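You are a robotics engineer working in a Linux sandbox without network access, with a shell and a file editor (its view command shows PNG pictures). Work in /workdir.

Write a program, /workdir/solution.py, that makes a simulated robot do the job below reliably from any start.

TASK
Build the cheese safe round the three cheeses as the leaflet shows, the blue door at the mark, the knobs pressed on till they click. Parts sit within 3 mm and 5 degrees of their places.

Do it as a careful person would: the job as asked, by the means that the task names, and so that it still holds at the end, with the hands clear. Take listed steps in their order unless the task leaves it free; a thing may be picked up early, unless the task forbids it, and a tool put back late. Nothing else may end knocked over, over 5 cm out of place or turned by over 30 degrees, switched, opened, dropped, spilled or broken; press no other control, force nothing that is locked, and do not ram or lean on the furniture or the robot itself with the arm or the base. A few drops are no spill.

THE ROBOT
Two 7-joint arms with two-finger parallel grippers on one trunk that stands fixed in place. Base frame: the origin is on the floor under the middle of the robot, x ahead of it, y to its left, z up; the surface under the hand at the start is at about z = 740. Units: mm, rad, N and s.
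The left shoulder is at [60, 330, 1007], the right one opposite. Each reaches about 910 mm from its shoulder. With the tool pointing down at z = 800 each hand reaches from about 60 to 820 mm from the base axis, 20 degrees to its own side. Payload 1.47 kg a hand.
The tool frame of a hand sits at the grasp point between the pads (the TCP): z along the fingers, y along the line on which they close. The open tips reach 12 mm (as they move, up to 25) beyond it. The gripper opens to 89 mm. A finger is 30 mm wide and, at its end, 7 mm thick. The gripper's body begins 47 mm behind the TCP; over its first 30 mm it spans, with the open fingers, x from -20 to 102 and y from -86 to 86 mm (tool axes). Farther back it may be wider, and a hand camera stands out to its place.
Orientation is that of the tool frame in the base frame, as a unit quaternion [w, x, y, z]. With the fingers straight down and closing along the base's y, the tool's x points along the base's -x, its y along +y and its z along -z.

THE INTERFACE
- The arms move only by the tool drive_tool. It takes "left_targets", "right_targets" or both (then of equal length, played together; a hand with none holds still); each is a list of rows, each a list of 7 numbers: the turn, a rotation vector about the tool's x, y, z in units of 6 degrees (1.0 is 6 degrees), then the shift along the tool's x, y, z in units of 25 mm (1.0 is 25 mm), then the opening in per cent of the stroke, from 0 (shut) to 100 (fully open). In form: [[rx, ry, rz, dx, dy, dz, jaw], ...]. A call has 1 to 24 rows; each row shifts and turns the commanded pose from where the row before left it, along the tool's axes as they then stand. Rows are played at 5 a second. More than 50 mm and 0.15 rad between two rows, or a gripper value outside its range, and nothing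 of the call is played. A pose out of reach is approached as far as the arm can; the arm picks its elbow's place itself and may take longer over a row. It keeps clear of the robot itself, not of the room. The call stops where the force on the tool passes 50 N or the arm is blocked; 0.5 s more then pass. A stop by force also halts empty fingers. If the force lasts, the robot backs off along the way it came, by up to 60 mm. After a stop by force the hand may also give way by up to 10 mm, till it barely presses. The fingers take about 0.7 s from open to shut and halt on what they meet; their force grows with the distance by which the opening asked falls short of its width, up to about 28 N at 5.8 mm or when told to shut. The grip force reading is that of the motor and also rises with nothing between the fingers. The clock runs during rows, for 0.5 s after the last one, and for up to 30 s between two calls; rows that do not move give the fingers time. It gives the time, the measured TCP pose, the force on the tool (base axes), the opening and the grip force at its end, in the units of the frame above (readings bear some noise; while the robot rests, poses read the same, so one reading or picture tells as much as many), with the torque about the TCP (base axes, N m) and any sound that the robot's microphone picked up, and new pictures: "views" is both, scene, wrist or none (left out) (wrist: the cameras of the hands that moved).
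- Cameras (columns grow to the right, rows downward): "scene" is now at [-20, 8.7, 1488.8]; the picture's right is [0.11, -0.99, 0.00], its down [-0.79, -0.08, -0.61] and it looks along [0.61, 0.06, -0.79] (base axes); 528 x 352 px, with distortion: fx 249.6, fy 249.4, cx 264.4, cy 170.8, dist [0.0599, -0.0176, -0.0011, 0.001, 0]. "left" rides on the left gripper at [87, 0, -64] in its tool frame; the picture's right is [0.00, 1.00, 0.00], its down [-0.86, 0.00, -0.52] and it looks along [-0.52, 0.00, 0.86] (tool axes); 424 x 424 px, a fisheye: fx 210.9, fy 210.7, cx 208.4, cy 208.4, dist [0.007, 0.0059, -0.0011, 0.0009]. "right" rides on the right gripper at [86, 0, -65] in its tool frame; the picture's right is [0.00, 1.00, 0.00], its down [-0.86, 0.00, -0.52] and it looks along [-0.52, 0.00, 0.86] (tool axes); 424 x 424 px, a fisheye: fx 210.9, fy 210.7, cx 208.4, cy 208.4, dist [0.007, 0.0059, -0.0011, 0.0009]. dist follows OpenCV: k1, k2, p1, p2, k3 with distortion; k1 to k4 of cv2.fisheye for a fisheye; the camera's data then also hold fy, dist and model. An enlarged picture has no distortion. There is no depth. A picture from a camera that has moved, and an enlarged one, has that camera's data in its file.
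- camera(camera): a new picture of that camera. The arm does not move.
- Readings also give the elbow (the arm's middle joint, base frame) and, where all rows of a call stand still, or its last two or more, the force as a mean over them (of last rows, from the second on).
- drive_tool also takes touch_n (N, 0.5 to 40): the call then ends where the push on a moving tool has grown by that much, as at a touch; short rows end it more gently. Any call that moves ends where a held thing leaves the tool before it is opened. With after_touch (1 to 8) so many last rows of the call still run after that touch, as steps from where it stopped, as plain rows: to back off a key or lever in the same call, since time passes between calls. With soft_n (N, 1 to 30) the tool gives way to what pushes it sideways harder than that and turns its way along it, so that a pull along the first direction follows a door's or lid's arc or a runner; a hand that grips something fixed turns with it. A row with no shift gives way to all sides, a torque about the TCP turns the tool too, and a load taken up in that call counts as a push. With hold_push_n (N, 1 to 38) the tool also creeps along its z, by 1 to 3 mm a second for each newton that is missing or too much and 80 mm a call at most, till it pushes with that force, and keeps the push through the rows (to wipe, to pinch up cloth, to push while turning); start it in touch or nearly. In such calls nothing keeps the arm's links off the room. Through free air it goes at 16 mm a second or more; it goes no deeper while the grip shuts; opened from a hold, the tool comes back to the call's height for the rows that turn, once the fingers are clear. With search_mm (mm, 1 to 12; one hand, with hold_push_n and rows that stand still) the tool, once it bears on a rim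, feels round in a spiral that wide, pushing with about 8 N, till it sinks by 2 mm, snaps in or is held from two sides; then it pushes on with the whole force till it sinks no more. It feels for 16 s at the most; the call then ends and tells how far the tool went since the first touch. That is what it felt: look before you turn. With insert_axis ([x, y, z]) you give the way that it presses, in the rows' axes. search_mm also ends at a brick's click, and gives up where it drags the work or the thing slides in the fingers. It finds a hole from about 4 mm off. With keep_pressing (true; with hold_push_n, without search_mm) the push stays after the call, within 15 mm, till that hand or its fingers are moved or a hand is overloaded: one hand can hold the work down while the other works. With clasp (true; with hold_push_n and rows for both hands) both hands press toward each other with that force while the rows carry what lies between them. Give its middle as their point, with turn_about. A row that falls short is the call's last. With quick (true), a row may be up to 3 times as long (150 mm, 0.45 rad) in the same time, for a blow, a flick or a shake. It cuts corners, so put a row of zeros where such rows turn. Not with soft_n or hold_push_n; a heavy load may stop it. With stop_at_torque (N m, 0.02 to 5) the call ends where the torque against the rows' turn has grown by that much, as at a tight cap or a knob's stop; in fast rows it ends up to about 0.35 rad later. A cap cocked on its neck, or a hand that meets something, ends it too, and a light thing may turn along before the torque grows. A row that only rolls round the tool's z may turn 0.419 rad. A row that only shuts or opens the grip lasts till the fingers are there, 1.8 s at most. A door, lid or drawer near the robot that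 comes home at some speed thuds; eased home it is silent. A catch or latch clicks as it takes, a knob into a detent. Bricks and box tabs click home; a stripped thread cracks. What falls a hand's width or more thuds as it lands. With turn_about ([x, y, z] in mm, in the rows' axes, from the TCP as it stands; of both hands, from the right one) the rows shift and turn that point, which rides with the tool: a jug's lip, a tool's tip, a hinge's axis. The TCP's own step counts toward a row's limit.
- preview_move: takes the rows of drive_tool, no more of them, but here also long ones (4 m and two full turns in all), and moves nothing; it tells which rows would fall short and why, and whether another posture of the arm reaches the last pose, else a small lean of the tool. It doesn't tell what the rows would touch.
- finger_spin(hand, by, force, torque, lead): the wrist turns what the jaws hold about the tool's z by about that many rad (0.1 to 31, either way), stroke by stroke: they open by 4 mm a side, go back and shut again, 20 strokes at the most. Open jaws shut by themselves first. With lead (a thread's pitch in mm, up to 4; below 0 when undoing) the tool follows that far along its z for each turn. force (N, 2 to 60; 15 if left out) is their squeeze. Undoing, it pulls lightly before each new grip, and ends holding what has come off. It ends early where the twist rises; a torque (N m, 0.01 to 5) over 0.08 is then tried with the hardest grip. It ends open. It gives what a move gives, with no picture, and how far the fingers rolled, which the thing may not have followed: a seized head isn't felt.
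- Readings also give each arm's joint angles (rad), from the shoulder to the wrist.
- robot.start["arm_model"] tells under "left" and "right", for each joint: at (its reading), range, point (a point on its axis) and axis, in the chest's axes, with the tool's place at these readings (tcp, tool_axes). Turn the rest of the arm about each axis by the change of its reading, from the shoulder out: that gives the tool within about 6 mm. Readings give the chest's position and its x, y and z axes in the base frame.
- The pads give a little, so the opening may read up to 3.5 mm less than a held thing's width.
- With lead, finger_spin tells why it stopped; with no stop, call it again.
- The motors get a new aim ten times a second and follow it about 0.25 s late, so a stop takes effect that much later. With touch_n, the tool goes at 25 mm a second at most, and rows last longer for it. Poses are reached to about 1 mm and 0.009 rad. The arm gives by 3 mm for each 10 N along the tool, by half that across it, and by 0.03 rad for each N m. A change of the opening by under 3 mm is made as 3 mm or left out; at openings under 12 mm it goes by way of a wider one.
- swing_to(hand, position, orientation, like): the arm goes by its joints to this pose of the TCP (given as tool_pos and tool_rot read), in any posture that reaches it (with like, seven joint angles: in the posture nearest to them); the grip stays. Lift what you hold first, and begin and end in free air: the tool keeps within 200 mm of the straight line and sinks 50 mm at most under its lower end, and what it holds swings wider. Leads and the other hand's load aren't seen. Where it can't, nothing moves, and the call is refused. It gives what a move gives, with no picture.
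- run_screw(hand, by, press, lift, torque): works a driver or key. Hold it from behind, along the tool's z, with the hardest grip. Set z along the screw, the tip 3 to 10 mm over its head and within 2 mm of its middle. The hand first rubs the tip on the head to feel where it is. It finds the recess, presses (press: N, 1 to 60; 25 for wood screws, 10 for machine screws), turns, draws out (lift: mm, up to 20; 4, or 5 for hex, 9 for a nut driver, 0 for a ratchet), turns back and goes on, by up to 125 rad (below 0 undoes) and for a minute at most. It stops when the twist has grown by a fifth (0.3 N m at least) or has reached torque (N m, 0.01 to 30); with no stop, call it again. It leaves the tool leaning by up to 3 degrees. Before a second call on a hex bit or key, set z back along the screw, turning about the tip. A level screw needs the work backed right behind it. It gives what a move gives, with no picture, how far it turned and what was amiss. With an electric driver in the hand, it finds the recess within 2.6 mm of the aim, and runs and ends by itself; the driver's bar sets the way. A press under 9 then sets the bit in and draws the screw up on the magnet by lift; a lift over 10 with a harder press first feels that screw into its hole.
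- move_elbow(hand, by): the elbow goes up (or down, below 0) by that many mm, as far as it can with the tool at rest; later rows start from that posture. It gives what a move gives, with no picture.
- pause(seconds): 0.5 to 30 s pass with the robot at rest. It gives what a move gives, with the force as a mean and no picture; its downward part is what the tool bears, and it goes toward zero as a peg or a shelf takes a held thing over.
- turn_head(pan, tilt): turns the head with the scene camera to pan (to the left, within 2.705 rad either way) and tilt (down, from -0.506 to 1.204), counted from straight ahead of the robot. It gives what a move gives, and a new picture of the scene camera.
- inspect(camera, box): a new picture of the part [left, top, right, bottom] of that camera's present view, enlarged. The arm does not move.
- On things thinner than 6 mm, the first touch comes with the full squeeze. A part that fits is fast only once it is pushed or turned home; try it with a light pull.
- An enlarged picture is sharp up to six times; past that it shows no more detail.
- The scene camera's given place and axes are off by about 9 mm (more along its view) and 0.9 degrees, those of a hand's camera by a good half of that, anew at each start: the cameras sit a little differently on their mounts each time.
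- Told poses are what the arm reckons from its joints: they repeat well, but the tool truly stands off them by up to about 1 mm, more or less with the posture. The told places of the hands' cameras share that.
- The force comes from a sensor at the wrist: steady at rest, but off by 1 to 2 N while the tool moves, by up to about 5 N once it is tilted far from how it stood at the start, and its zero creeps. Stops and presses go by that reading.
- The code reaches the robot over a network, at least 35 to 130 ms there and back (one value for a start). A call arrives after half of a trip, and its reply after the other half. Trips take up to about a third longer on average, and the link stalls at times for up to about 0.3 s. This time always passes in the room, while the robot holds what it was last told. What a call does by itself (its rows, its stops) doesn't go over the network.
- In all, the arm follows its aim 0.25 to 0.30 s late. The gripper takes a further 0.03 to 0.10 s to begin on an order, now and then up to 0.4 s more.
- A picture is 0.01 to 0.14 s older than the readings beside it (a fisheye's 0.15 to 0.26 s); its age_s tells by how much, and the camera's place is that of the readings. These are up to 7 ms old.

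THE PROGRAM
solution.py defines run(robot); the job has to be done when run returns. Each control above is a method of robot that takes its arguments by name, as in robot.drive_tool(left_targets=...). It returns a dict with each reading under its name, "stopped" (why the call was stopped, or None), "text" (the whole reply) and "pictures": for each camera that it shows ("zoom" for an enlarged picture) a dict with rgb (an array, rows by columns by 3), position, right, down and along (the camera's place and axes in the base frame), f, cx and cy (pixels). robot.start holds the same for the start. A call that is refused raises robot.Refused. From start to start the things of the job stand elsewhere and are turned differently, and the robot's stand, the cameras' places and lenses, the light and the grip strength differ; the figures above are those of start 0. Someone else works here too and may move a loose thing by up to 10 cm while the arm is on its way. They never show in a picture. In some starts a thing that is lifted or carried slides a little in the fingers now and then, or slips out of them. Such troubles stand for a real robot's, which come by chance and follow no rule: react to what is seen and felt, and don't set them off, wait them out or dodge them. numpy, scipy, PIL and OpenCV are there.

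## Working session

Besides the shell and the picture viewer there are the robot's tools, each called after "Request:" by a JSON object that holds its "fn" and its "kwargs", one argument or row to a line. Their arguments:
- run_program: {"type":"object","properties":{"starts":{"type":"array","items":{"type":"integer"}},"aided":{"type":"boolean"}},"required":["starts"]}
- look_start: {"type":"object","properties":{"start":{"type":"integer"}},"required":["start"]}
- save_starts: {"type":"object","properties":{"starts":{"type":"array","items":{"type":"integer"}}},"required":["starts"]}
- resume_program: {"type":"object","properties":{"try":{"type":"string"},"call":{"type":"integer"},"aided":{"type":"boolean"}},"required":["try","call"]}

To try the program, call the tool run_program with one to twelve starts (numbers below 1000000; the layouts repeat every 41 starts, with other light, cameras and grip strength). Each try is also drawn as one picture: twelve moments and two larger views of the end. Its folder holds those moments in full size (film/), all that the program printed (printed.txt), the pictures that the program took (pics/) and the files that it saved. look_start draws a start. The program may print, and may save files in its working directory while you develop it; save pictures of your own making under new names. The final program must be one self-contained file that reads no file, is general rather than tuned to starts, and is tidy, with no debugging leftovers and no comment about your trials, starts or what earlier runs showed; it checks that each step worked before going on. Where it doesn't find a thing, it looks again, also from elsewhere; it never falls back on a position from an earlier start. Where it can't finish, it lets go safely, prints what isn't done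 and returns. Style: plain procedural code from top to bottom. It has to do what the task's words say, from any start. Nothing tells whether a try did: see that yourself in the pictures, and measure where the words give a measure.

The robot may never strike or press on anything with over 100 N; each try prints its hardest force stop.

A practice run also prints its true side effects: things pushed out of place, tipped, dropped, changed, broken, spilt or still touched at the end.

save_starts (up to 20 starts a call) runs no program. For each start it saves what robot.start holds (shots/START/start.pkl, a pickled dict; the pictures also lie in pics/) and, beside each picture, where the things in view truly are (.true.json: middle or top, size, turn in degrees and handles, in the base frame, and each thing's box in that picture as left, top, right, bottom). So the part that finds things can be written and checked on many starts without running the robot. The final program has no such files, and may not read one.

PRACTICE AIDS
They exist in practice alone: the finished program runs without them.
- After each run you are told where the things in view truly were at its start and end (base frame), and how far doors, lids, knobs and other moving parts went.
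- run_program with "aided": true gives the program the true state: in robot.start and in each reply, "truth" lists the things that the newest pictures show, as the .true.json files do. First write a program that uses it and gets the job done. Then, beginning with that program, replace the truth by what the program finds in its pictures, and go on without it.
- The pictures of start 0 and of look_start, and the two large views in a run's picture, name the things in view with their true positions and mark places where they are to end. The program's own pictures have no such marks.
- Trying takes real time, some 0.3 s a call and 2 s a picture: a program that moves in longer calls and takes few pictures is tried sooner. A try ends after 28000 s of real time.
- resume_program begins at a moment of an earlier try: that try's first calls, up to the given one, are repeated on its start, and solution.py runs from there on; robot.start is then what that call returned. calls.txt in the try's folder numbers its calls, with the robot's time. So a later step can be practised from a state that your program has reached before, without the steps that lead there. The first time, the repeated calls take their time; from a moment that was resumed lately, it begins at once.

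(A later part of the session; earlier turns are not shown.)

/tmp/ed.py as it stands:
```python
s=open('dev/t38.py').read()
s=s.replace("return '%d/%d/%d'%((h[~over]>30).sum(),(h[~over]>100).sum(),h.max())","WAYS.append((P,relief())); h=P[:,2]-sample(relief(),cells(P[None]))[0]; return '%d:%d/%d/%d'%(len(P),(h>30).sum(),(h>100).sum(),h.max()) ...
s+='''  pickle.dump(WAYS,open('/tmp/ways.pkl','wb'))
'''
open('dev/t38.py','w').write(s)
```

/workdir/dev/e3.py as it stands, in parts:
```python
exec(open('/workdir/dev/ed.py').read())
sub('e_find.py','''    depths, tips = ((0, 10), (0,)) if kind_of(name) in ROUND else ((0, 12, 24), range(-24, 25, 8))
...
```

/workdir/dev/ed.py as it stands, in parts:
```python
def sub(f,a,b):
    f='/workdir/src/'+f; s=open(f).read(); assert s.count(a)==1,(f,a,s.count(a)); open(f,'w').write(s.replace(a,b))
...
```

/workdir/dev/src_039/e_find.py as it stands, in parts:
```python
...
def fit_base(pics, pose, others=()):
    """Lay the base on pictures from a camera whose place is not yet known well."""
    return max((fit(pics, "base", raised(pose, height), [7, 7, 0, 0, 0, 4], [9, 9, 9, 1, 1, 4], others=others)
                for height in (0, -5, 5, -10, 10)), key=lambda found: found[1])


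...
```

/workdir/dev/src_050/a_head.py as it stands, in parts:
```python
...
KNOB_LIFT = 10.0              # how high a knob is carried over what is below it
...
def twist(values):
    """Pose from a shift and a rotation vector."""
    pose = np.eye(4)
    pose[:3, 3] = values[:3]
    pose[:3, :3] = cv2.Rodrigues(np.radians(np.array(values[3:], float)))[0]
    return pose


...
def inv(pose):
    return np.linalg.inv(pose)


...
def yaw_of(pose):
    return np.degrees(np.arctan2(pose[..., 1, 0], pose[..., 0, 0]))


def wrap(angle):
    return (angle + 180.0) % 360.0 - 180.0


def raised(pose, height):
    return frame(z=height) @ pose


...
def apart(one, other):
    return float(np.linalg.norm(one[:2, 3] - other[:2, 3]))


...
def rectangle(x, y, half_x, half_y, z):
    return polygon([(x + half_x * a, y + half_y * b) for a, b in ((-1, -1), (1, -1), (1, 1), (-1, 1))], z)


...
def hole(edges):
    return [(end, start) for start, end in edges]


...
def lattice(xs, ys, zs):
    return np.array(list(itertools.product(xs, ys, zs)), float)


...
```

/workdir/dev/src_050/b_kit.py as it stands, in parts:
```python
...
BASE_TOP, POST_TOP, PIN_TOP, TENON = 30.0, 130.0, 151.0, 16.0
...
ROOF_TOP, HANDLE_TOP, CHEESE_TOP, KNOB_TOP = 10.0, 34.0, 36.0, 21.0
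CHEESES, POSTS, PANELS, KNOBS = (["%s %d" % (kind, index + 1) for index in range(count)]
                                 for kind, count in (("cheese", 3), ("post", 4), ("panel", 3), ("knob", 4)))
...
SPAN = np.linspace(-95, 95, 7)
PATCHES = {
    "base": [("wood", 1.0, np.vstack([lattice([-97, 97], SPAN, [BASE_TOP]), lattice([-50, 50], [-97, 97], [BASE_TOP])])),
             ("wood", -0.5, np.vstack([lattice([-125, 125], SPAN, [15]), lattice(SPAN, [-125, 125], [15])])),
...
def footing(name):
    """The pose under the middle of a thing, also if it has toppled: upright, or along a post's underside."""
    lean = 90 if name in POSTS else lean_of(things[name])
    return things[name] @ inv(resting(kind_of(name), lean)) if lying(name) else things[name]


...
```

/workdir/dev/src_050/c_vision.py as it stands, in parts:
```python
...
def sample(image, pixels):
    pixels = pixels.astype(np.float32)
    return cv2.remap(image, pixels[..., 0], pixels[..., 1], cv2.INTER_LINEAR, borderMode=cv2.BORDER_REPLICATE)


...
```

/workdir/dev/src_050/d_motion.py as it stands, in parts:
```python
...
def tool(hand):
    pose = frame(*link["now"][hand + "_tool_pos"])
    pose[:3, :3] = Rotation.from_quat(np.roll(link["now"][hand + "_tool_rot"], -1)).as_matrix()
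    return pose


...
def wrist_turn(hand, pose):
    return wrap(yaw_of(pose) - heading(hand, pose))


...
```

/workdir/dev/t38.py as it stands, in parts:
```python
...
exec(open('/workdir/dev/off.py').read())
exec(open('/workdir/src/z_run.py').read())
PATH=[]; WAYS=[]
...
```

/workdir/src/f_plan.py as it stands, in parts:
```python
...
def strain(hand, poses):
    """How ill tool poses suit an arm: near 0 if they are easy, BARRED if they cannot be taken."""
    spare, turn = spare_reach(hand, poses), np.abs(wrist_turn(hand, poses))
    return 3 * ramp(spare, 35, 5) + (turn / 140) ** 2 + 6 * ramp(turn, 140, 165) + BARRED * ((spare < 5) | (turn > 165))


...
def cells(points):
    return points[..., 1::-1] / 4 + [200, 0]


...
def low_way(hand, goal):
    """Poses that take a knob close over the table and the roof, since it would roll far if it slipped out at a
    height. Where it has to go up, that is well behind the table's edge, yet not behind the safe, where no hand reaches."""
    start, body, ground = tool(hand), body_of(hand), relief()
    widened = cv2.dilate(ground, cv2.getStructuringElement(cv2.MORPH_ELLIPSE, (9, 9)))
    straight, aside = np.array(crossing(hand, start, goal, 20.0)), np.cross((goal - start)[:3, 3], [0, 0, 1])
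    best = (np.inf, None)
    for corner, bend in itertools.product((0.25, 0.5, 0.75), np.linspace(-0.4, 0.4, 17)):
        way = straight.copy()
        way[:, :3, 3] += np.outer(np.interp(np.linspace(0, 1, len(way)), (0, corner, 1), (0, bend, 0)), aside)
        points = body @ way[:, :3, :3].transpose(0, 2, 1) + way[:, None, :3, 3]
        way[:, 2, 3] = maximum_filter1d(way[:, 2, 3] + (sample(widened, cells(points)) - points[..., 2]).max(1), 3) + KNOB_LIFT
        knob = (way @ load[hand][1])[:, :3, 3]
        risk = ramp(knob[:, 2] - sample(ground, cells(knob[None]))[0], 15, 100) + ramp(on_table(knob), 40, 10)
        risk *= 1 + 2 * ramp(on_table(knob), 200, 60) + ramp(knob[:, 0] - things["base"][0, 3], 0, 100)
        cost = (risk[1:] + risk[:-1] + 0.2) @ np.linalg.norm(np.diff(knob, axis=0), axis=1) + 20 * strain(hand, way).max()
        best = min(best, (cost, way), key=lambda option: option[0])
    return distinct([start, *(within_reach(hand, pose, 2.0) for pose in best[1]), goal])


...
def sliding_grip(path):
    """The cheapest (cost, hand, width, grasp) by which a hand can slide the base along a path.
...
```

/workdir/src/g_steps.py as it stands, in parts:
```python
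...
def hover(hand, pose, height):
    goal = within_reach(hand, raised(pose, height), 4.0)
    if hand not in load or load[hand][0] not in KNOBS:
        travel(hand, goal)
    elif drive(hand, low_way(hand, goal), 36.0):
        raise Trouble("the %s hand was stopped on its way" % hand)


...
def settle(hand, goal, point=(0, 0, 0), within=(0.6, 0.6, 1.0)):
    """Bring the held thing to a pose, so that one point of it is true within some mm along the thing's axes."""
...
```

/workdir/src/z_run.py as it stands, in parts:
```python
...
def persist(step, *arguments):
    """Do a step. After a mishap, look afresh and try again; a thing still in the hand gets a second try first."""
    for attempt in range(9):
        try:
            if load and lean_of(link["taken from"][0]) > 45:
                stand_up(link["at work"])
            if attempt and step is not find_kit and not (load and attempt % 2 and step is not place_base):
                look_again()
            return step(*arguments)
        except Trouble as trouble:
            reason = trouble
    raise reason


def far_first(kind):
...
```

Request:
{"fn": "run_program", "kwargs": {
  "starts": [75,34,9,0]
}}

```text
start 75: the program ran to its end; ended at 180 s after 104 calls; force stops 0; side effects: none; picture: runs/053_start75/film.png
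truly, at the start (base frame, mm): cheese safe base middle [780.0, -2.0, 757.0], turned -77.0 degrees; small round cheese middle [564.0, -227.0, 758.0], turned 56.0 degrees; small round cheese middle [564.0, -319.0, 758.0], turned -74.0 degrees; small round cheese middle [650.0, -570.0, 758.0], turned -8.0 degrees; grooved post middle [554.0, 361.0, 831.0], turned -79.0 degrees; grooved post middle [565.0, 302.0, 831.0], turned -79.0 degrees; grooved post middle [577.0, 243.0, 831.0], turned 101.0 degrees; grooved post middle [588.0, 184.0, 831.0], turned 11.0 degrees; gauze panel middle [701.0, 254.0, 810.0], turned -65.0 degrees; gauze panel middle [739.0, 272.0, 810.0], turned -65.0 degrees; gauze panel middle [777.0, 290.0, 810.0], turned -65.0 degrees; sliding door panel middle [817.0, 308.0, 829.0], turned -65.0 degrees; cheese safe roof middle [758.0, -338.0, 757.0], turned 103.0 degrees; post knob middle [569.0, 35.0, 750.0], turned -7.0 degrees; post knob middle [612.0, 31.0, 750.0], turned -105.0 degrees; post knob middle [601.0, -122.0, 750.0], turned -44.0 degrees
truly, at the end (base frame, mm): cheese safe base middle [599.0, 10.0, 757.0], turned -90.0 degrees; small round cheese middle [564.0, -227.0, 758.0], turned 56.0 degrees; small round cheese middle [564.0, -319.0, 758.0], turned -74.0 degrees; small round cheese middle [650.0, -570.0, 758.0], turned -8.0 degrees; grooved post middle [554.0, 361.0, 831.0], turned -79.0 degrees; grooved post middle [565.0, 302.0, 831.0], turned -79.0 degrees; grooved post middle [577.0, 243.0, 831.0], turned 101.0 degrees; grooved post middle [588.0, 184.0, 831.0], turned 11.0 degrees; gauze panel middle [701.0, 254.0, 810.0], turned -65.0 degrees; gauze panel middle [739.0, 272.0, 810.0], turned -65.0 degrees;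 gauze panel middle [777.0, 290.0, 810.0], turned -65.0 degrees; sliding door panel middle [817.0, 308.0, 829.0], turned -65.0 degrees; cheese safe roof middle [758.0, -338.0, 757.0], turned 103.0 degrees; post knob middle [588.0, -396.0, 750.0], turned -26.0 degrees; post knob middle [587.0, -169.0, 750.0], turned -70.0 degrees; post knob middle [600.0, -456.0, 750.0], turned -79.0 degrees
......................................................................................................................................................................................................................................................................................................................................................................................................................................................................
.......................................................................................................................................................................................................................................................................................................................................................................................................................................................................................................................................................................................................................................................................................................................................................................................................................................................................................................................................................................................................................................
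.......................................................................................................................................................................................................................................................................................................................................................................................................................................................................................................................................................................................................................................................................................................................................................................................................................................................................................................................................................................................................................................
== end 180.0 real 333 fitted 0 troubles None

start 34: the program ran to its end; ended at 181 s after 105 calls; force stops 0; side effects: none; picture: runs/053_start34/film.png
truly, at the start (base frame, mm): cheese safe base middle [780.0, -2.0, 757.0], turned -77.0 degrees; small round cheese middle [564.0, -227.0, 758.0], turned 56.0 degrees; small round cheese middle [564.0, -319.0, 758.0], turned -74.0 degrees; small round cheese middle [650.0, -570.0, 758.0], turned -8.0 degrees; grooved post middle [554.0, 361.0, 831.0], turned -79.0 degrees; grooved post middle [565.0, 302.0, 831.0], turned -79.0 degrees; grooved post middle [577.0, 243.0, 831.0], turned 101.0 degrees; grooved post middle [588.0, 184.0, 831.0], turned 11.0 degrees; gauze panel middle [701.0, 254.0, 810.0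], turned -65.0 degrees; gauze panel middle [739.0, 272.0, 810.0], turned -65.0 degrees; gauze panel middle [777.0, 290.0, 810.0], turned -65.0 degrees; sliding door panel middle [817.0, 308.0, 829.0], turned -65.0 degrees; cheese safe roof middle [758.0, -338.0, 757.0], turned 103.0 degrees; post knob middle [569.0, 35.0, 750.0], turned -7.0 degrees; post knob middle [612.0, 31.0, 750.0], turned -105.0 degrees; post knob middle [601.0, -122.0, 750.0], turned -44.0 degrees
truly, at the end (base frame, mm): cheese safe base middle [600.0, 9.0, 757.0], turned -90.0 degrees; small round cheese middle [564.0, -227.0, 758.0], turned 56.0 degrees; small round cheese middle [564.0, -319.0, 758.0], turned -74.0 degrees; small round cheese middle [650.0, -570.0, 758.0], turned -8.0 degrees; grooved post middle [554.0, 361.0, 831.0], turned -79.0 degrees; grooved post middle [565.0, 302.0, 831.0], turned -79.0 degrees; grooved post middle [577.0, 243.0, 831.0], turned 101.0 degrees; grooved post middle [588.0, 184.0, 831.0], turned 11.0 degrees; gauze panel middle [701.0, 254.0, 810.0], turned -65.0 degrees; gauze panel middle [739.0, 272.0, 810.0], turned -65.0 degrees; gauze panel middle [777.0, 290.0, 810.0], turned -65.0 degrees; sliding door panel middle [817.0, 308.0, 829.0], turned -65.0 degrees; cheese safe roof middle [758.0, -338.0, 757.0], turned 103.0 degrees; post knob middle [600.0, -181.0, 750.0], turned 9.0 degrees; post knob middle [613.0, -492.0, 750.0], turned -105.0 degrees; post knob middle [599.0, -432.0, 750.0], turned -46.0 degrees
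......................................................................................................................................................................................................................................................................................................................................................................................................................................................................
.......................................................................................................................................................................................................................................................................................................................................................................................................................................................................................................................................................................................................................................................................................................................................................................................................................................................................................................................................................................................................................................
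.......................................................................................................................................................................................................................................................................................................................................................................................................................................................................................................................................................................................................................................................................................................................................................................................................................................................................................................................................................................................................................................
== end 181.2 real 337 fitted 0 troubles None

start 9: the program ran to its end; ended at 231 s after 135 calls; force stops 0; side effects: none; picture: runs/053_start9/film.png
truly, at the start (base frame, mm): cheese safe base middle [733.0, -3.0, 757.0], turned 41.0 degrees; small round cheese middle [462.0, -101.0, 758.0], turned -40.0 degrees; small round cheese middle [541.0, -326.0, 758.0], turned -147.0 degrees; small round cheese middle [654.0, -511.0, 758.0], turned -124.0 degrees; grooved post middle [561.0, 382.0, 831.0], turned -96.0 degrees; grooved post middle [554.0, 323.0, 831.0], turned -96.0 degrees; grooved post middle [547.0, 263.0, 831.0], turned 84.0 degrees; grooved post middle [540.0, 203.0, 831.0], turned -6.0 degrees; gauze panel middle [656.0, 321.0, 810.0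], turned -108.0 degrees; gauze panel middle [696.0, 308.0, 810.0], turned -108.0 degrees; gauze panel middle [736.0, 295.0, 810.0], turned -108.0 degrees; sliding door panel middle [778.0, 281.0, 829.0], turned -108.0 degrees; cheese safe roof middle [729.0, -335.0, 757.0], turned -5.0 degrees; post knob middle [493.0, -36.0, 750.0], turned -147.0 degrees; post knob middle [512.0, 132.0, 750.0], turned 36.0 degrees; post knob middle [554.0, 39.0, 750.0], turned 16.0 degrees
truly, at the end (base frame, mm): cheese safe base middle [581.0, 30.0, 757.0], turned 89.0 degrees; small round cheese middle [542.0, -408.0, 758.0], turned -10.0 degrees; small round cheese middle [541.0, -326.0, 758.0], turned -147.0 degrees; small round cheese middle [654.0, -511.0, 758.0], turned -124.0 degrees; grooved post middle [561.0, 382.0, 831.0], turned -96.0 degrees; grooved post middle [554.0, 323.0, 831.0], turned -96.0 degrees; grooved post middle [547.0, 263.0, 831.0], turned 84.0 degrees; grooved post middle [540.0, 203.0, 831.0], turned -6.0 degrees; gauze panel middle [656.0, 321.0, 810.0], turned -108.0 degrees; gauze panel middle [696.0, 308.0, 810.0], turned -108.0 degrees; gauze panel middle [736.0, 295.0, 810.0], turned -108.0 degrees; sliding door panel middle [778.0, 281.0, 829.0], turned -108.0 degrees; cheese safe roof middle [729.0, -335.0, 757.0], turned -5.0 degrees; post knob middle [599.0, -168.0, 750.0], turned -146.0 degrees; post knob middle [552.0, -252.0, 750.0], turned 20.0 degrees; post knob middle [551.0, -180.0, 750.0], turned -27.0 degrees
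......................................................................................................................................................................................................................................................................................................................................................................................................................................................................
.......................................................................................................................................................................................................................................................................................................................................................................................................................................................................................................................................................................................................................................................................................................................................................................................................................................................................................................................................................................................................................................
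.......................................................................................................................................................................................................................................................................................................................................................................................................................................................................................................................................................................................................................................................................................................................................................................................................................................................................................................................................................................................................................................
== end 230.8 real 418 fitted 0 troubles None

start 0: the program ran to its end; ended at 199 s after 114 calls; force stops 0; side effects: none; picture: runs/053_start0/film.png
truly, at the start (base frame, mm): cheese safe base middle [722.0, -12.0, 757.0], turned 105.0 degrees; small round cheese middle [464.0, -150.0, 758.0], turned 167.0 degrees; small round cheese middle [502.0, -291.0, 758.0], turned -84.0 degrees; small round cheese middle [472.0, -370.0, 758.0], turned -168.0 degrees; grooved post middle [523.0, 276.0, 831.0], turned -91.0 degrees; grooved post middle [522.0, 216.0, 831.0], turned -91.0 degrees; grooved post middle [521.0, 156.0, 831.0], turned 89.0 degrees; grooved post middle [520.0, 96.0, 831.0], turned -1.0 degrees; gauze panel middle [688.0, 324.0, 810.0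], turned -127.0 degrees; gauze panel middle [722.0, 299.0, 810.0], turned -127.0 degrees; gauze panel middle [755.0, 273.0, 810.0], turned -127.0 degrees; sliding door panel middle [790.0, 247.0, 829.0], turned -127.0 degrees; cheese safe roof middle [755.0, -371.0, 757.0], turned -164.0 degrees; post knob middle [538.0, -17.0, 750.0], turned 158.0 degrees; post knob middle [433.0, 140.0, 750.0], turned 163.0 degrees; post knob middle [539.0, -70.0, 750.0], turned 62.0 degrees
truly, at the end (base frame, mm): cheese safe base middle [530.0, -59.0, 757.0], turned 90.0 degrees; small round cheese middle [563.0, -385.0, 758.0], turned 137.0 degrees; small round cheese middle [502.0, -291.0, 758.0], turned -84.0 degrees; small round cheese middle [472.0, -370.0, 758.0], turned -168.0 degrees; grooved post middle [523.0, 276.0, 831.0], turned -91.0 degrees; grooved post middle [522.0, 216.0, 831.0], turned -91.0 degrees; grooved post middle [521.0, 156.0, 831.0], turned 89.0 degrees; grooved post middle [520.0, 96.0, 831.0], turned -1.0 degrees; gauze panel middle [688.0, 324.0, 810.0], turned -127.0 degrees; gauze panel middle [722.0, 299.0, 810.0], turned -127.0 degrees; gauze panel middle [755.0, 273.0, 810.0], turned -127.0 degrees; sliding door panel middle [790.0, 247.0, 829.0], turned -127.0 degrees; cheese safe roof middle [755.0, -371.0, 757.0], turned -164.0 degrees; post knob middle [515.0, -456.0, 750.0], turned 134.0 degrees; post knob middle [433.0, 140.0, 750.0], turned 163.0 degrees; post knob middle [564.0, -251.0, 750.0], turned 62.0 degrees
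......................................................................................................................................................................................................................................................................................................................................................................................................................................................................
.......................................................................................................................................................................................................................................................................................................................................................................................................................................................................................................................................................................................................................................................................................................................................................................................................................................................................................................................................................................................................................................
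.......................................................................................................................................................................................................................................................................................................................................................................................................................................................................................................................................................................................................................................................................................................................................................................................................................................................................................................................................................................................................................................
== end 198.5 real 358 fitted 0 troubles None
```

```bash
cd /workdir && cat > /tmp/e.py <<'EOF'
exec(open('/workdir/dev/ed.py').read())
sub('z_run.py','''        except Trouble as trouble:
            reason = trouble
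    raise reason
''','''        except Trouble as trouble:
            reason = trouble
            print("Mishap: %s." % trouble)
    raise reason
''')
EOF
python /tmp/e.py && dev/build.sh && python - <<'EOF'
import ast,re,collections
src=open('/workdir/solution.py').read(); t=ast.parse(src)
names=[]
for n in t.body:
    if isinstance(n,(ast.FunctionDef,ast.ClassDef)): names.append(n.name)
    elif isinstance(n,ast.Assign):
        for x in n.targets:
            names+= [y.id for y in ast.walk(x) if isinstance(y,ast.Name)]
use=collections.Counter(n.id for n in ast.walk(t) if isinstance(n,ast.Name) and isinstance(n.ctx,ast.Load))
print('unused',[n for n in names if not use[n]])
print('dups',[n for n,c in collections.Counter(names).items() if c>1])
print('long',[(i+1,len(l)) for i,l in enumerate(src.split('\n')) if len(l)>128])
for f in ast.walk(t):
    if isinstance(f,ast.FunctionDef):
        loads={n.id for n in ast.walk(f) if isinstance(n,ast.Name) and isinstance(n.ctx,ast.Load)}
        st={n.id for n in ast.walk(f) if isinstance(n,ast.Name) and isinstance(n.ctx,ast.Store)}|{a.arg for a in f.args.args}
        u=[x for x in st-loads if x!='_']
        if u: print(f.name,u)
print([l.strip() for l in src.split('\n') if '#' in l and not l.startswith('# ---')])
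EOF
grep -n -B3 -A1 '^# -----' solution.py | head -70; tail -c 200 solution.py | cat -A | tail -5
```

```text
1971 solution.py
unused ['run']
dups []
long [(1030, 131), (1266, 130), (1416, 129), (1566, 132), (1716, 131)]
['TOP = (240, 930, -660, 630)   # the part of the table that is searched: x and y, from and to', 'SLIDING_ROOM = 15.0           # kept free under a carried thing, in case it slides in the fingers', 'KNOB_LIFT = 10.0              # how high a knob is carried over what is below it', "link = {}     # the robot, its newest readings and the cameras' lenses", 'jaw = {}      # commanded opening of each hand', "mount = {}    # measured error of each camera's place, as a twist", 'things = {}   # name -> pose of everything on the table', 'seat = {}     # name -> the rack or base that a thing stands in', "load = {}     # hand -> name of the thing it holds, and its pose in the tool's axes", 'fallen = set()   # what has slipped out of the fingers and has not been taken up again', 'refuted = []  # places where a close look has found nothing', 'fitted = []   # the parts that have been put in and checked', '# Each shape has its origin under its middle (a post: at its shoulder). The door side is -y.', 'RESTS = {"cheese": [(0, 0), (0, 5), (7, 0), (14, 0), (21, 0), (90, 0)],   # lean and lift; it may rest on a ring or an edge', 'swing(hand, tool(hand), reply[hand + "_joint angles"])   # later rows are to count from where the tool is', '# For each kind: its width in the jaws, their opening round it, how far the empty hand stays above its grip,', '# how far it is lifted to come free, and how high it is held over its place.', 'LIGHT_GRIP = {"knob": 17.0}   # the opening asked for; fingers that are told to shut would flick a sliding knob away', '# Grasps as (cost, tool pose).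 Deep ones come cheapest, since a thing may slide in the fingers.', '# Grasps for a toppled thing whose top leans toward +x. The first can right it; the others only move it.', '# The base is pinched by the walls of two rings, or the shut tips hook into one: (cost, width, tool pose).', 'TIGHT, BARRED = 40.0, 100.0   # the costs of a pose that may graze something, and of one that cannot be taken', "risen = (tool(hand) @ (held - inv(grasp)))[2, 3]   # nothing slides upward: a small rise is the camera's error", 'rise(hand, -11.0, 3.0)   # a hook has to bear on the base, or it would ride over the ring']
35-    """A step did not work."""
36-
37-
38:# ---------------------------------------------------------------- geometry
39-
--
155-    return nearest
156-
157-
158:# ---------------------------------------------------------------- the kit
159-# Each shape has its origin under its middle (a post: at its shoulder). The door side is -y.
--
304-CAMERA_SOLIDS = [box(72, 103, -12, 12, -90, -50), box(30, 75, -6, 6, -125, -80)]
305-
306-
307:# ---------------------------------------------------------------- seeing
308-
--
540-    return turns[np.argmax(grooved + np.roll(grooved, -1))]
541-
542-
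543:# ---------------------------------------------------------------- moving
544-
--
752-    swing(hand, park_pose(hand), plain_posture(hand, park_pose(hand)))
753-
754-
755:# ---------------------------------------------------------------- finding things
756-
--
1167-        link["holder", hand], jaw[hand] = inv(tool(hand)) @ link["lens", hand]["told"], STROKE
1168-
1169-
1170:# ---------------------------------------------------------------- planning
1171-
--
1417-    return frame(*points[cost.argmin(), :2], TABLE)
1418-
1419-
1420:# ---------------------------------------------------------------- handling
1421-
--
1814-    slide_home(hand, *mouth_of(things["base"] @ place), 5)
1815-
1816-
1817:# ---------------------------------------------------------------- the job
1818-
            return finish()$
        except Trouble as trouble:$
            print("The hand is not yet clear: %s." % trouble)$
$
$
```

```bash
cd /workdir && awk 'length>120{print FILENAME":"FNR": "$0}' src/*.py
```

```text
src/b_kit.py:42:     "roof": rectangle(0, 0, 105, 105, ROOF_TOP) + rectangle(0, 0, 105, 105, 0) + hole(rectangle(0, -80, 73.6, 4.3, ROOF_TOP))
src/b_kit.py:54: RESTS = {"cheese": [(0, 0), (0, 5), (7, 0), (14, 0), (21, 0), (90, 0)],   # lean and lift; it may rest on a ring or an edge
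src/b_kit.py:59:     "base": [("wood", 1.0, np.vstack([lattice([-97, 97], SPAN, [BASE_TOP]), lattice([-50, 50], [-97, 97], [BASE_TOP])])),
src/b_kit.py:66:              ("wood", -0.5, np.vstack([lattice([-115, 115], SPAN, [ROOF_TOP]), lattice(SPAN, [-120, 120], [ROOF_TOP])])),
src/b_kit.py:75:     "panel": [("wood", 1.0, np.vstack([lattice(np.linspace(-68, 68, 7), [0], [124]), lattice([-67, 67], [0], [60, 90])]))],
src/b_kit.py:76:     "door": [("blue", 1.0, np.vstack([lattice(np.linspace(-68, 68, 7), [0], [140]), lattice([-18, 0, 18], [0], [160])]))],
src/b_kit.py:78:                   ("dark", -0.5, np.vstack([lattice([-60, 0, 60], [-38, 38], [0, 24]), lattice([-128, 128], [0], [0, 24])]))],
src/b_kit.py:95: LEAST_SCORE = {"base": 0.55, "roof": 0.6, "post rack": 0.5, "panel rack": 0.45, "leaflet": 0.5, "cheese": 0.66, "knob": 0.5}
src/c_vision.py:66:         maps = {"green": green, "covered": 1 - green, "warm": warm, "wood": wood, "dark": (warm - wood) * ramp(red, 0.4, 0.55),
src/c_vision.py:91:     for colour, against, height in {(colour, weight < 0, up) for colour, weight, points in patches for up in points[:, 2]}:
src/c_vision.py:102:                 score += layers[colour, weight < 0, height][i:i + rows, j:j + columns] * np.float32(weight / len(points))
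src/d_motion.py:142:         near = points[(points[:, 2] < middle[2] + size[2] + room) & (np.abs(points - middle)[:, :2] < size[:2] + room).all(1)]
src/e_find.py:62:     return [name for name in LARGE + CHEESES + KNOBS + sorted(fallen.intersection(POSTS)) if name not in [*things, *held]]
src/e_find.py:123:             found = [pose for score, pose in found if score > 0.5 and np.abs((inv(things[holder]) @ pose)[:2, 3]).max() < 100]
src/e_find.py:213:     return max((fit(pics, "base", frame(*way / np.linalg.norm(way) * nearer) @ pose, [9, 9, 0, 0, 0, 4], [9, 9, 9, 1, 1, 4],
src/e_find.py:256:     (score, foot), = spot([pic], pattern(name), (x - 15, x + 15, y - 15, y + 15), [yaw_of(footing(name))], 1, 1.5, z, others)
src/e_find.py:276:     starts = [level, raised(level, PIN_TOP - POST_TOP)] + [level @ twist([0, 0, 11, x, y, 0]) for x, y, _ in circle(0, 0, 7, 0, 8)]
src/e_find.py:278:         found = sorted((fit([pic], "roof", start, [span, span, 0, 0, 0, span / 3], [span, span, 6, 3, 3, 2], others=others)
src/e_find.py:309:     found = [fit([pic], kind, place @ twist([0, 0, 0, lean, 0, 0]), [1, 4, 0, 0, 0, 2], [1, 4, 0, 0.5, 0, 2], others=others)
src/e_find.py:377:         found = sorted((fit_load(hand, pic, start, [6, 0, 7, 0, 5, 0], slack) for start in starts), key=lambda one: -one[1])
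src/f_plan.py:22:     "panel": [(abs(tilt) / 5 + x / 15 + (38 - depth) / 4, pinch(PANEL_TOP - depth, 6, 0, tilt, x)) for depth in (38, 30, 20)
src/f_plan.py:41:        for yaw in range(0, 360, 10) for tilt, x in ((0, 0), (15, 0), (-15, 0), (30, 0), (0, 9), (0, -9), (-12, 9), (-22, 10))],
src/f_plan.py:97:     """The cheapest (cost, tool pose) to set one of some like things at its goal. With the door, the fingers may meet the roof."""
src/f_plan.py:112:                 best = min(best, (cost + more + apart(pose, tool(hand)) / 300, hand, name, pose), key=lambda option: option[0])
src/f_plan.py:130:     height. Where it has to go up, that is well behind the table's edge, yet not behind the safe, where no hand reaches."""
src/f_plan.py:139:         way[:, 2, 3] = maximum_filter1d(way[:, 2, 3] + (sample(widened, cells(points)) - points[..., 2]).max(1), 3) + KNOB_LIFT
src/f_plan.py:143:         cost = (risk[1:] + risk[:-1] + 0.2) @ np.linalg.norm(np.diff(knob, axis=0), axis=1) + 20 * strain(hand, way).max()
src/f_plan.py:226:              + np.linalg.norm(sites[:, :2, 3] - base[:2, 3], axis=1) / 100 + np.abs(wrap(yaw_of(sites) - yaw_of(base))) / 40)
src/f_plan.py:236:             best = min(best, (cost + (2 + 0.3 * sliding_grip(path)[0] if index else 0), path), key=lambda option: option[0])
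src/f_plan.py:247:     cost = np.linalg.norm(points[:, :2] - near[:2, 3], axis=1) + 20 * np.maximum(wanted - room, 0) + 5 * np.maximum(far - 620, 0)
src/g_steps.py:147:     hover(hand, max(turned, key=lambda at: min(abs(way @ at[:3, 1]), 0.35) - (abs(wrist_turn(hand, at @ grasp)) > 150)) @ grasp, 20)
src/g_steps.py:202:     """Take the base by its rings and slide it along a path. On a hook it may swing, so it is only drawn a little way."""
src/g_steps.py:297:         settle(hand, corner @ twist([0, 0, 0, 0, tip * side, -side * swerve * 0.4]) @ inv(second), second[:3, 3], (0.5, 0.35, 0.8))
```

```bash
cd /workdir && cp solution.py /tmp/before.py && cat > /tmp/e.py <<'EOF'
exec(open('/workdir/dev/ed.py').read())
def br(f,a,b,ind):
    """break between a and b"""
    sub(f,a+' '+b,a+'\n'+' '*ind+b)
br('b_kit.py','rectangle(0, 0, 105, 105, 0)','+ hole(rectangle(0, -80',4)
sub('b_kit.py','''RESTS = {"cheese": [(0, 0), (0, 5), (7, 0), (14, 0), (21, 0), (90, 0)],   # lean and lift; it may rest on a ring or an edge
''','''
# How a loose thing may rest, as (lean, lift): flat, on a ring, on an edge or toppled.
RESTS = {"cheese": [(0, 0), (0, 5), (7, 0), (14, 0), (21, 0), (90, 0)],
''')
sub('b_kit.py','PATCHES = {\n','\n# How each kind looks, as (colour, weight, points). A weight below zero marks where that colour should not be.\nPATCHES = {\n')
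br('b_kit.py','lattice([-97, 97], SPAN, [BASE_TOP]),','lattice([-50, 50]',38)
br('b_kit.py','lattice([-115, 115], SPAN, [ROOF_TOP]),','lattice(SPAN',39)
br('b_kit.py','[0], [124]),','lattice([-67',39)
br('b_kit.py','[0], [140]),','lattice([-18',38)
br('b_kit.py','[-38, 38], [0, 24]),','lattice([-128',44)
br('b_kit.py','"leaflet": 0.5,','"cheese": 0.66',15)
br('c_vision.py','"wood": wood,','"dark": (warm',16)
sub('c_vision.py','''    for colour, against, height in {(colour, weight < 0, up) for colour, weight, points in patches for up in points[:, 2]}:
''','''    needed = {(colour, weight < 0, up) for colour, weight, points in patches for up in points[:, 2]}
    for colour, against, height in needed:
''')
sub('c_vision.py','''                score += layers[colour, weight < 0, height][i:i + rows, j:j + columns] * np.float32(weight / len(points))
''','''                layer = layers[colour, weight < 0, height]
                score += layer[i:i + rows, j:j + columns] * np.float32(weight / len(points))
''')
br('d_motion.py','size[2] + room)','& (np.abs',22)
br('e_find.py','sorted(fallen.intersection(POSTS))','if name not in',12)
br('e_find.py','for score, pose in found','if score > 0.5 and np.abs',21)
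br('e_find.py','[9, 9, 0, 0, 0, 4],','[9, 9, 9, 1, 1, 4],\n',20)
sub('e_find.py','''[9, 9, 9, 1, 1, 4],
                    others=others) for nearer in np.linspace(-depth, depth, 9)), key''','''[9, 9, 9, 1, 1, 4], others=others)
                for nearer in np.linspace(-depth, depth, 9)), key''')
br('e_find.py','[yaw_of(footing(name))],','1, 1.5, z, others)',26)
sub('e_find.py','''    starts = [level, raised(level, PIN_TOP - POST_TOP)] + [level @''','''    starts = [level, raised(level, PIN_TOP - POST_TOP)]
    starts += [level @''')
sub('e_find.py','''[span, span, 6, 3, 3, 2], others=others)
                        for start in starts), key''','''[span, span, 6, 3, 3, 2],
                            others=others) for start in starts), key''')
sub('e_find.py','''[1, 4, 0, 0.5, 0, 2], others=others)
             for lean in''','''[1, 4, 0, 0.5, 0, 2],
                 others=others) for lean in''')
br('e_find.py','slack) for start in starts),','key=lambda one',23)
sub('f_plan.py','''tilt, x)) for depth in (38, 30, 20)
''','''tilt, x))
              for depth in (38, 30, 20)
''')
br('f_plan.py','for yaw in range(0, 360, 10)','for tilt, x in',7)
sub('f_plan.py','at its goal. With the door, the fingers','at its goal.\n    With the door, the fingers')
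sub('f_plan.py','''                best = min(best, (cost + more + apart(pose, tool(hand)) / 300, hand, name, pose), key=lambda option: option[0])
''','''                more += apart(pose, tool(hand)) / 300
                best = min(best, (cost + more, hand, name, pose), key=lambda option: option[0])
''')
sub('f_plan.py','''    """Poses that take a knob close over the table and the roof, since it would roll far if it slipped out at a
    height. Where it has to go up, that is well behind the table's edge, yet not behind the safe, where no hand reaches."""''','''    """Poses that take a knob close over the table and the roof, since it would roll far if it slipped out
    at a height. Where it has to go up, that is well behind the table's edge, yet not behind the safe,
    where no hand reaches."""''')
sub('f_plan.py','''        way[:, 2, 3] = maximum_filter1d(way[:, 2, 3] + (sample(widened, cells(points)) - points[..., 2]).max(1), 3) + KNOB_LIFT
''','''        sunk = (sample(widened, cells(points)) - points[..., 2]).max(1)
        way[:, 2, 3] = maximum_filter1d(way[:, 2, 3] + sunk, 3) + KNOB_LIFT
''')
sub('f_plan.py','''axis=1) + 20 * strain(hand, way).max()
''','''axis=1)
        cost += 20 * strain(hand, way).max()
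''')
br('f_plan.py','axis=1) / 100','+ np.abs(wrap(yaw_of(sites)',13)
sub('f_plan.py','''            best = min(best, (cost + (2 + 0.3 * sliding_grip(path)[0] if index else 0), path), key=lambda option: option[0])
''','''            cost += 2 + 0.3 * sliding_grip(path)[0] if index else 0
            best = min(best, (cost, path), key=lambda option: option[0])
''')
sub('f_plan.py','''axis=1) + 20 * np.maximum(wanted - room, 0) + 5''','''axis=1)
    cost += 20 * np.maximum(wanted - room, 0) + 5''')
sub('g_steps.py','''    hover(hand, max(turned, key=lambda at: min(abs(way @ at[:3, 1]), 0.35) - (abs(wrist_turn(hand, at @ grasp)) > 150)) @ grasp, 20)
''','''    shown = max(turned, key=lambda at: min(abs(way @ at[:3, 1]), 0.35) - (abs(wrist_turn(hand, at @ grasp)) > 150))
    hover(hand, shown @ grasp, 20)
''')
sub('g_steps.py','along a path. On a hook it may swing, so it is only drawn a little way."""','along a path. On a hook it may swing, so it goes only a little way."""')
sub('g_steps.py','''        settle(hand, corner @ twist([0, 0, 0, 0, tip * side, -side * swerve * 0.4]) @ inv(second), second[:3, 3], (0.5, 0.35, 0.8))
''','''        tipped = twist([0, 0, 0, 0, tip * side, -side * swerve * 0.4])
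        settle(hand, corner @ tipped @ inv(second), second[:3, 3], (0.5, 0.35, 0.8))
''')
sub('a_head.py','''link = {}     # the robot, its newest readings and the cameras' lenses
jaw = {}      # commanded opening of each hand
mount = {}    # measured error of each camera's place, as a twist
things = {}   # name -> pose of everything on the table
seat = {}     # name -> the rack or base that a thing stands in
load = {}     # hand -> name of the thing it holds, and its pose in the tool's axes
fallen = set()   # what has slipped out of the fingers and has not been taken up again
refuted = []  # places where a close look has found nothing
fitted = []   # the parts that have been put in and checked
''','''link = {}        # the robot, its newest readings and the cameras' lenses
jaw = {}         # commanded opening of each hand
mount = {}       # measured error of each camera's place, as a twist
things = {}      # name -> pose of everything on the table
seat = {}        # name -> the rack or base that a thing stands in
load = {}        # hand -> name of the thing it holds, and its pose in the tool's axes
fallen = set()   # what has slipped out of the fingers and has not been taken up again
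refuted = []     # places where a close look has found nothing
fitted = []      # the parts that have been put in and checked
''')
s=open('/workdir/src/z_run.py').read().rstrip('\n')+'\n'; open('/workdir/src/z_run.py','w').write(s)
EOF
python /tmp/e.py && dev/build.sh && awk 'length>120{print FILENAME":"FNR": "$0}' src/*.py; python - <<'EOF'
import ast,difflib
a,b=(ast.unparse(ast.parse(open(f).read())).split('\n') for f in('/tmp/before.py','/workdir/solution.py'))
print('\n'.join(l[:210] for l in difflib.unified_diff(a,b,n=0,lineterm='') if not l.startswith('@@')))
EOF
rm -rf dev/src_054; cp -r src dev/src_054
```

```text
2002 solution.py
--- 
+++ 
-    for colour, against, height in {(colour, weight < 0, up) for colour, weight, points in patches for up in points[:, 2]}:
+    needed = {(colour, weight < 0, up) for colour, weight, points in patches for up in points[:, 2]}
+    for colour, against, height in needed:
-                score += layers[colour, weight < 0, height][i:i + rows, j:j + columns] * np.float32(weight / len(points))
+                layer = layers[colour, weight < 0, height]
+                score += layer[i:i + rows, j:j + columns] * np.float32(weight / len(points))
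-    starts = [level, raised(level, PIN_TOP - POST_TOP)] + [level @ twist([0, 0, 11, x, y, 0]) for x, y, _ in circle(0, 0, 7, 0, 8)]
+    starts = [level, raised(level, PIN_TOP - POST_TOP)]
+    starts += [level @ twist([0, 0, 11, x, y, 0]) for x, y, _ in circle(0, 0, 7, 0, 8)]
-    """The cheapest (cost, tool pose) to set one of some like things at its goal. With the door, the fingers may meet the roof."""
+    """The cheapest (cost, tool pose) to set one of some like things at its goal.
+    With the door, the fingers may meet the roof."""
-                best = min(best, (cost + more + apart(pose, tool(hand)) / 300, hand, name, pose), key=lambda option: option[0])
+                more += apart(pose, tool(hand)) / 300
+                best = min(best, (cost + more, hand, name, pose), key=lambda option: option[0])
-    """Poses that take a knob close over the table and the roof, since it would roll far if it slipped out at a
-    height. Where it has to go up, that is well behind the table's edge, yet not behind the safe, where no hand reaches."""
+    """Poses that take a knob close over the table and the roof, since it would roll far if it slipped out
+    at a height. Where it has to go up, that is well behind the table's edge, yet not behind the safe,
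+    where no hand reaches."""
-        way[:, 2, 3] = maximum_filter1d(way[:, 2, 3] + (sample(widened, cells(points)) - points[..., 2]).max(1), 3) + KNOB_LIFT
+        sunk = (sample(widened, cells(points)) - points[..., 2]).max(1)
+        way[:, 2, 3] = maximum_filter1d(way[:, 2, 3] + sunk, 3) + KNOB_LIFT
-        cost = (risk[1:] + risk[:-1] + 0.2) @ np.linalg.norm(np.diff(knob, axis=0), axis=1) + 20 * strain(hand, way).max()
+        cost = (risk[1:] + risk[:-1] + 0.2) @ np.linalg.norm(np.diff(knob, axis=0), axis=1)
+        cost += 20 * strain(hand, way).max()
-            best = min(best, (cost + (2 + 0.3 * sliding_grip(path)[0] if index else 0), path), key=lambda option: option[0])
+            cost += 2 + 0.3 * sliding_grip(path)[0] if index else 0
+            best = min(best, (cost, path), key=lambda option: option[0])
-    cost = np.linalg.norm(points[:, :2] - near[:2, 3], axis=1) + 20 * np.maximum(wanted - room, 0) + 5 * np.maximum(far - 620, 0)
+    cost = np.linalg.norm(points[:, :2] - near[:2, 3], axis=1)
+    cost += 20 * np.maximum(wanted - room, 0) + 5 * np.maximum(far - 620, 0)
-    hover(hand, max(turned, key=lambda at: min(abs(way @ at[:3, 1]), 0.35) - (abs(wrist_turn(hand, at @ grasp)) > 150)) @ grasp, 20)
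+    shown = max(turned, key=lambda at: min(abs(way @ at[:3, 1]), 0.35) - (abs(wrist_turn(hand, at @ grasp)) > 150))
+    hover(hand, shown @ grasp, 20)
-    """Take the base by its rings and slide it along a path. On a hook it may swing, so it is only drawn a little way."""
+    """Take the base by its rings and slide it along a path. On a hook it may swing, so it goes only a little way."""
-        settle(hand, corner @ twist([0, 0, 0, 0, tip * side, -side * swerve * 0.4]) @ inv(second), second[:3, 3], (0.5, 0.35, 0.8))
+        tipped = twist([0, 0, 0, 0, tip * side, -side * swerve * 0.4])
+        settle(hand, corner @ tipped @ inv(second), second[:3, 3], (0.5, 0.35, 0.8))
```

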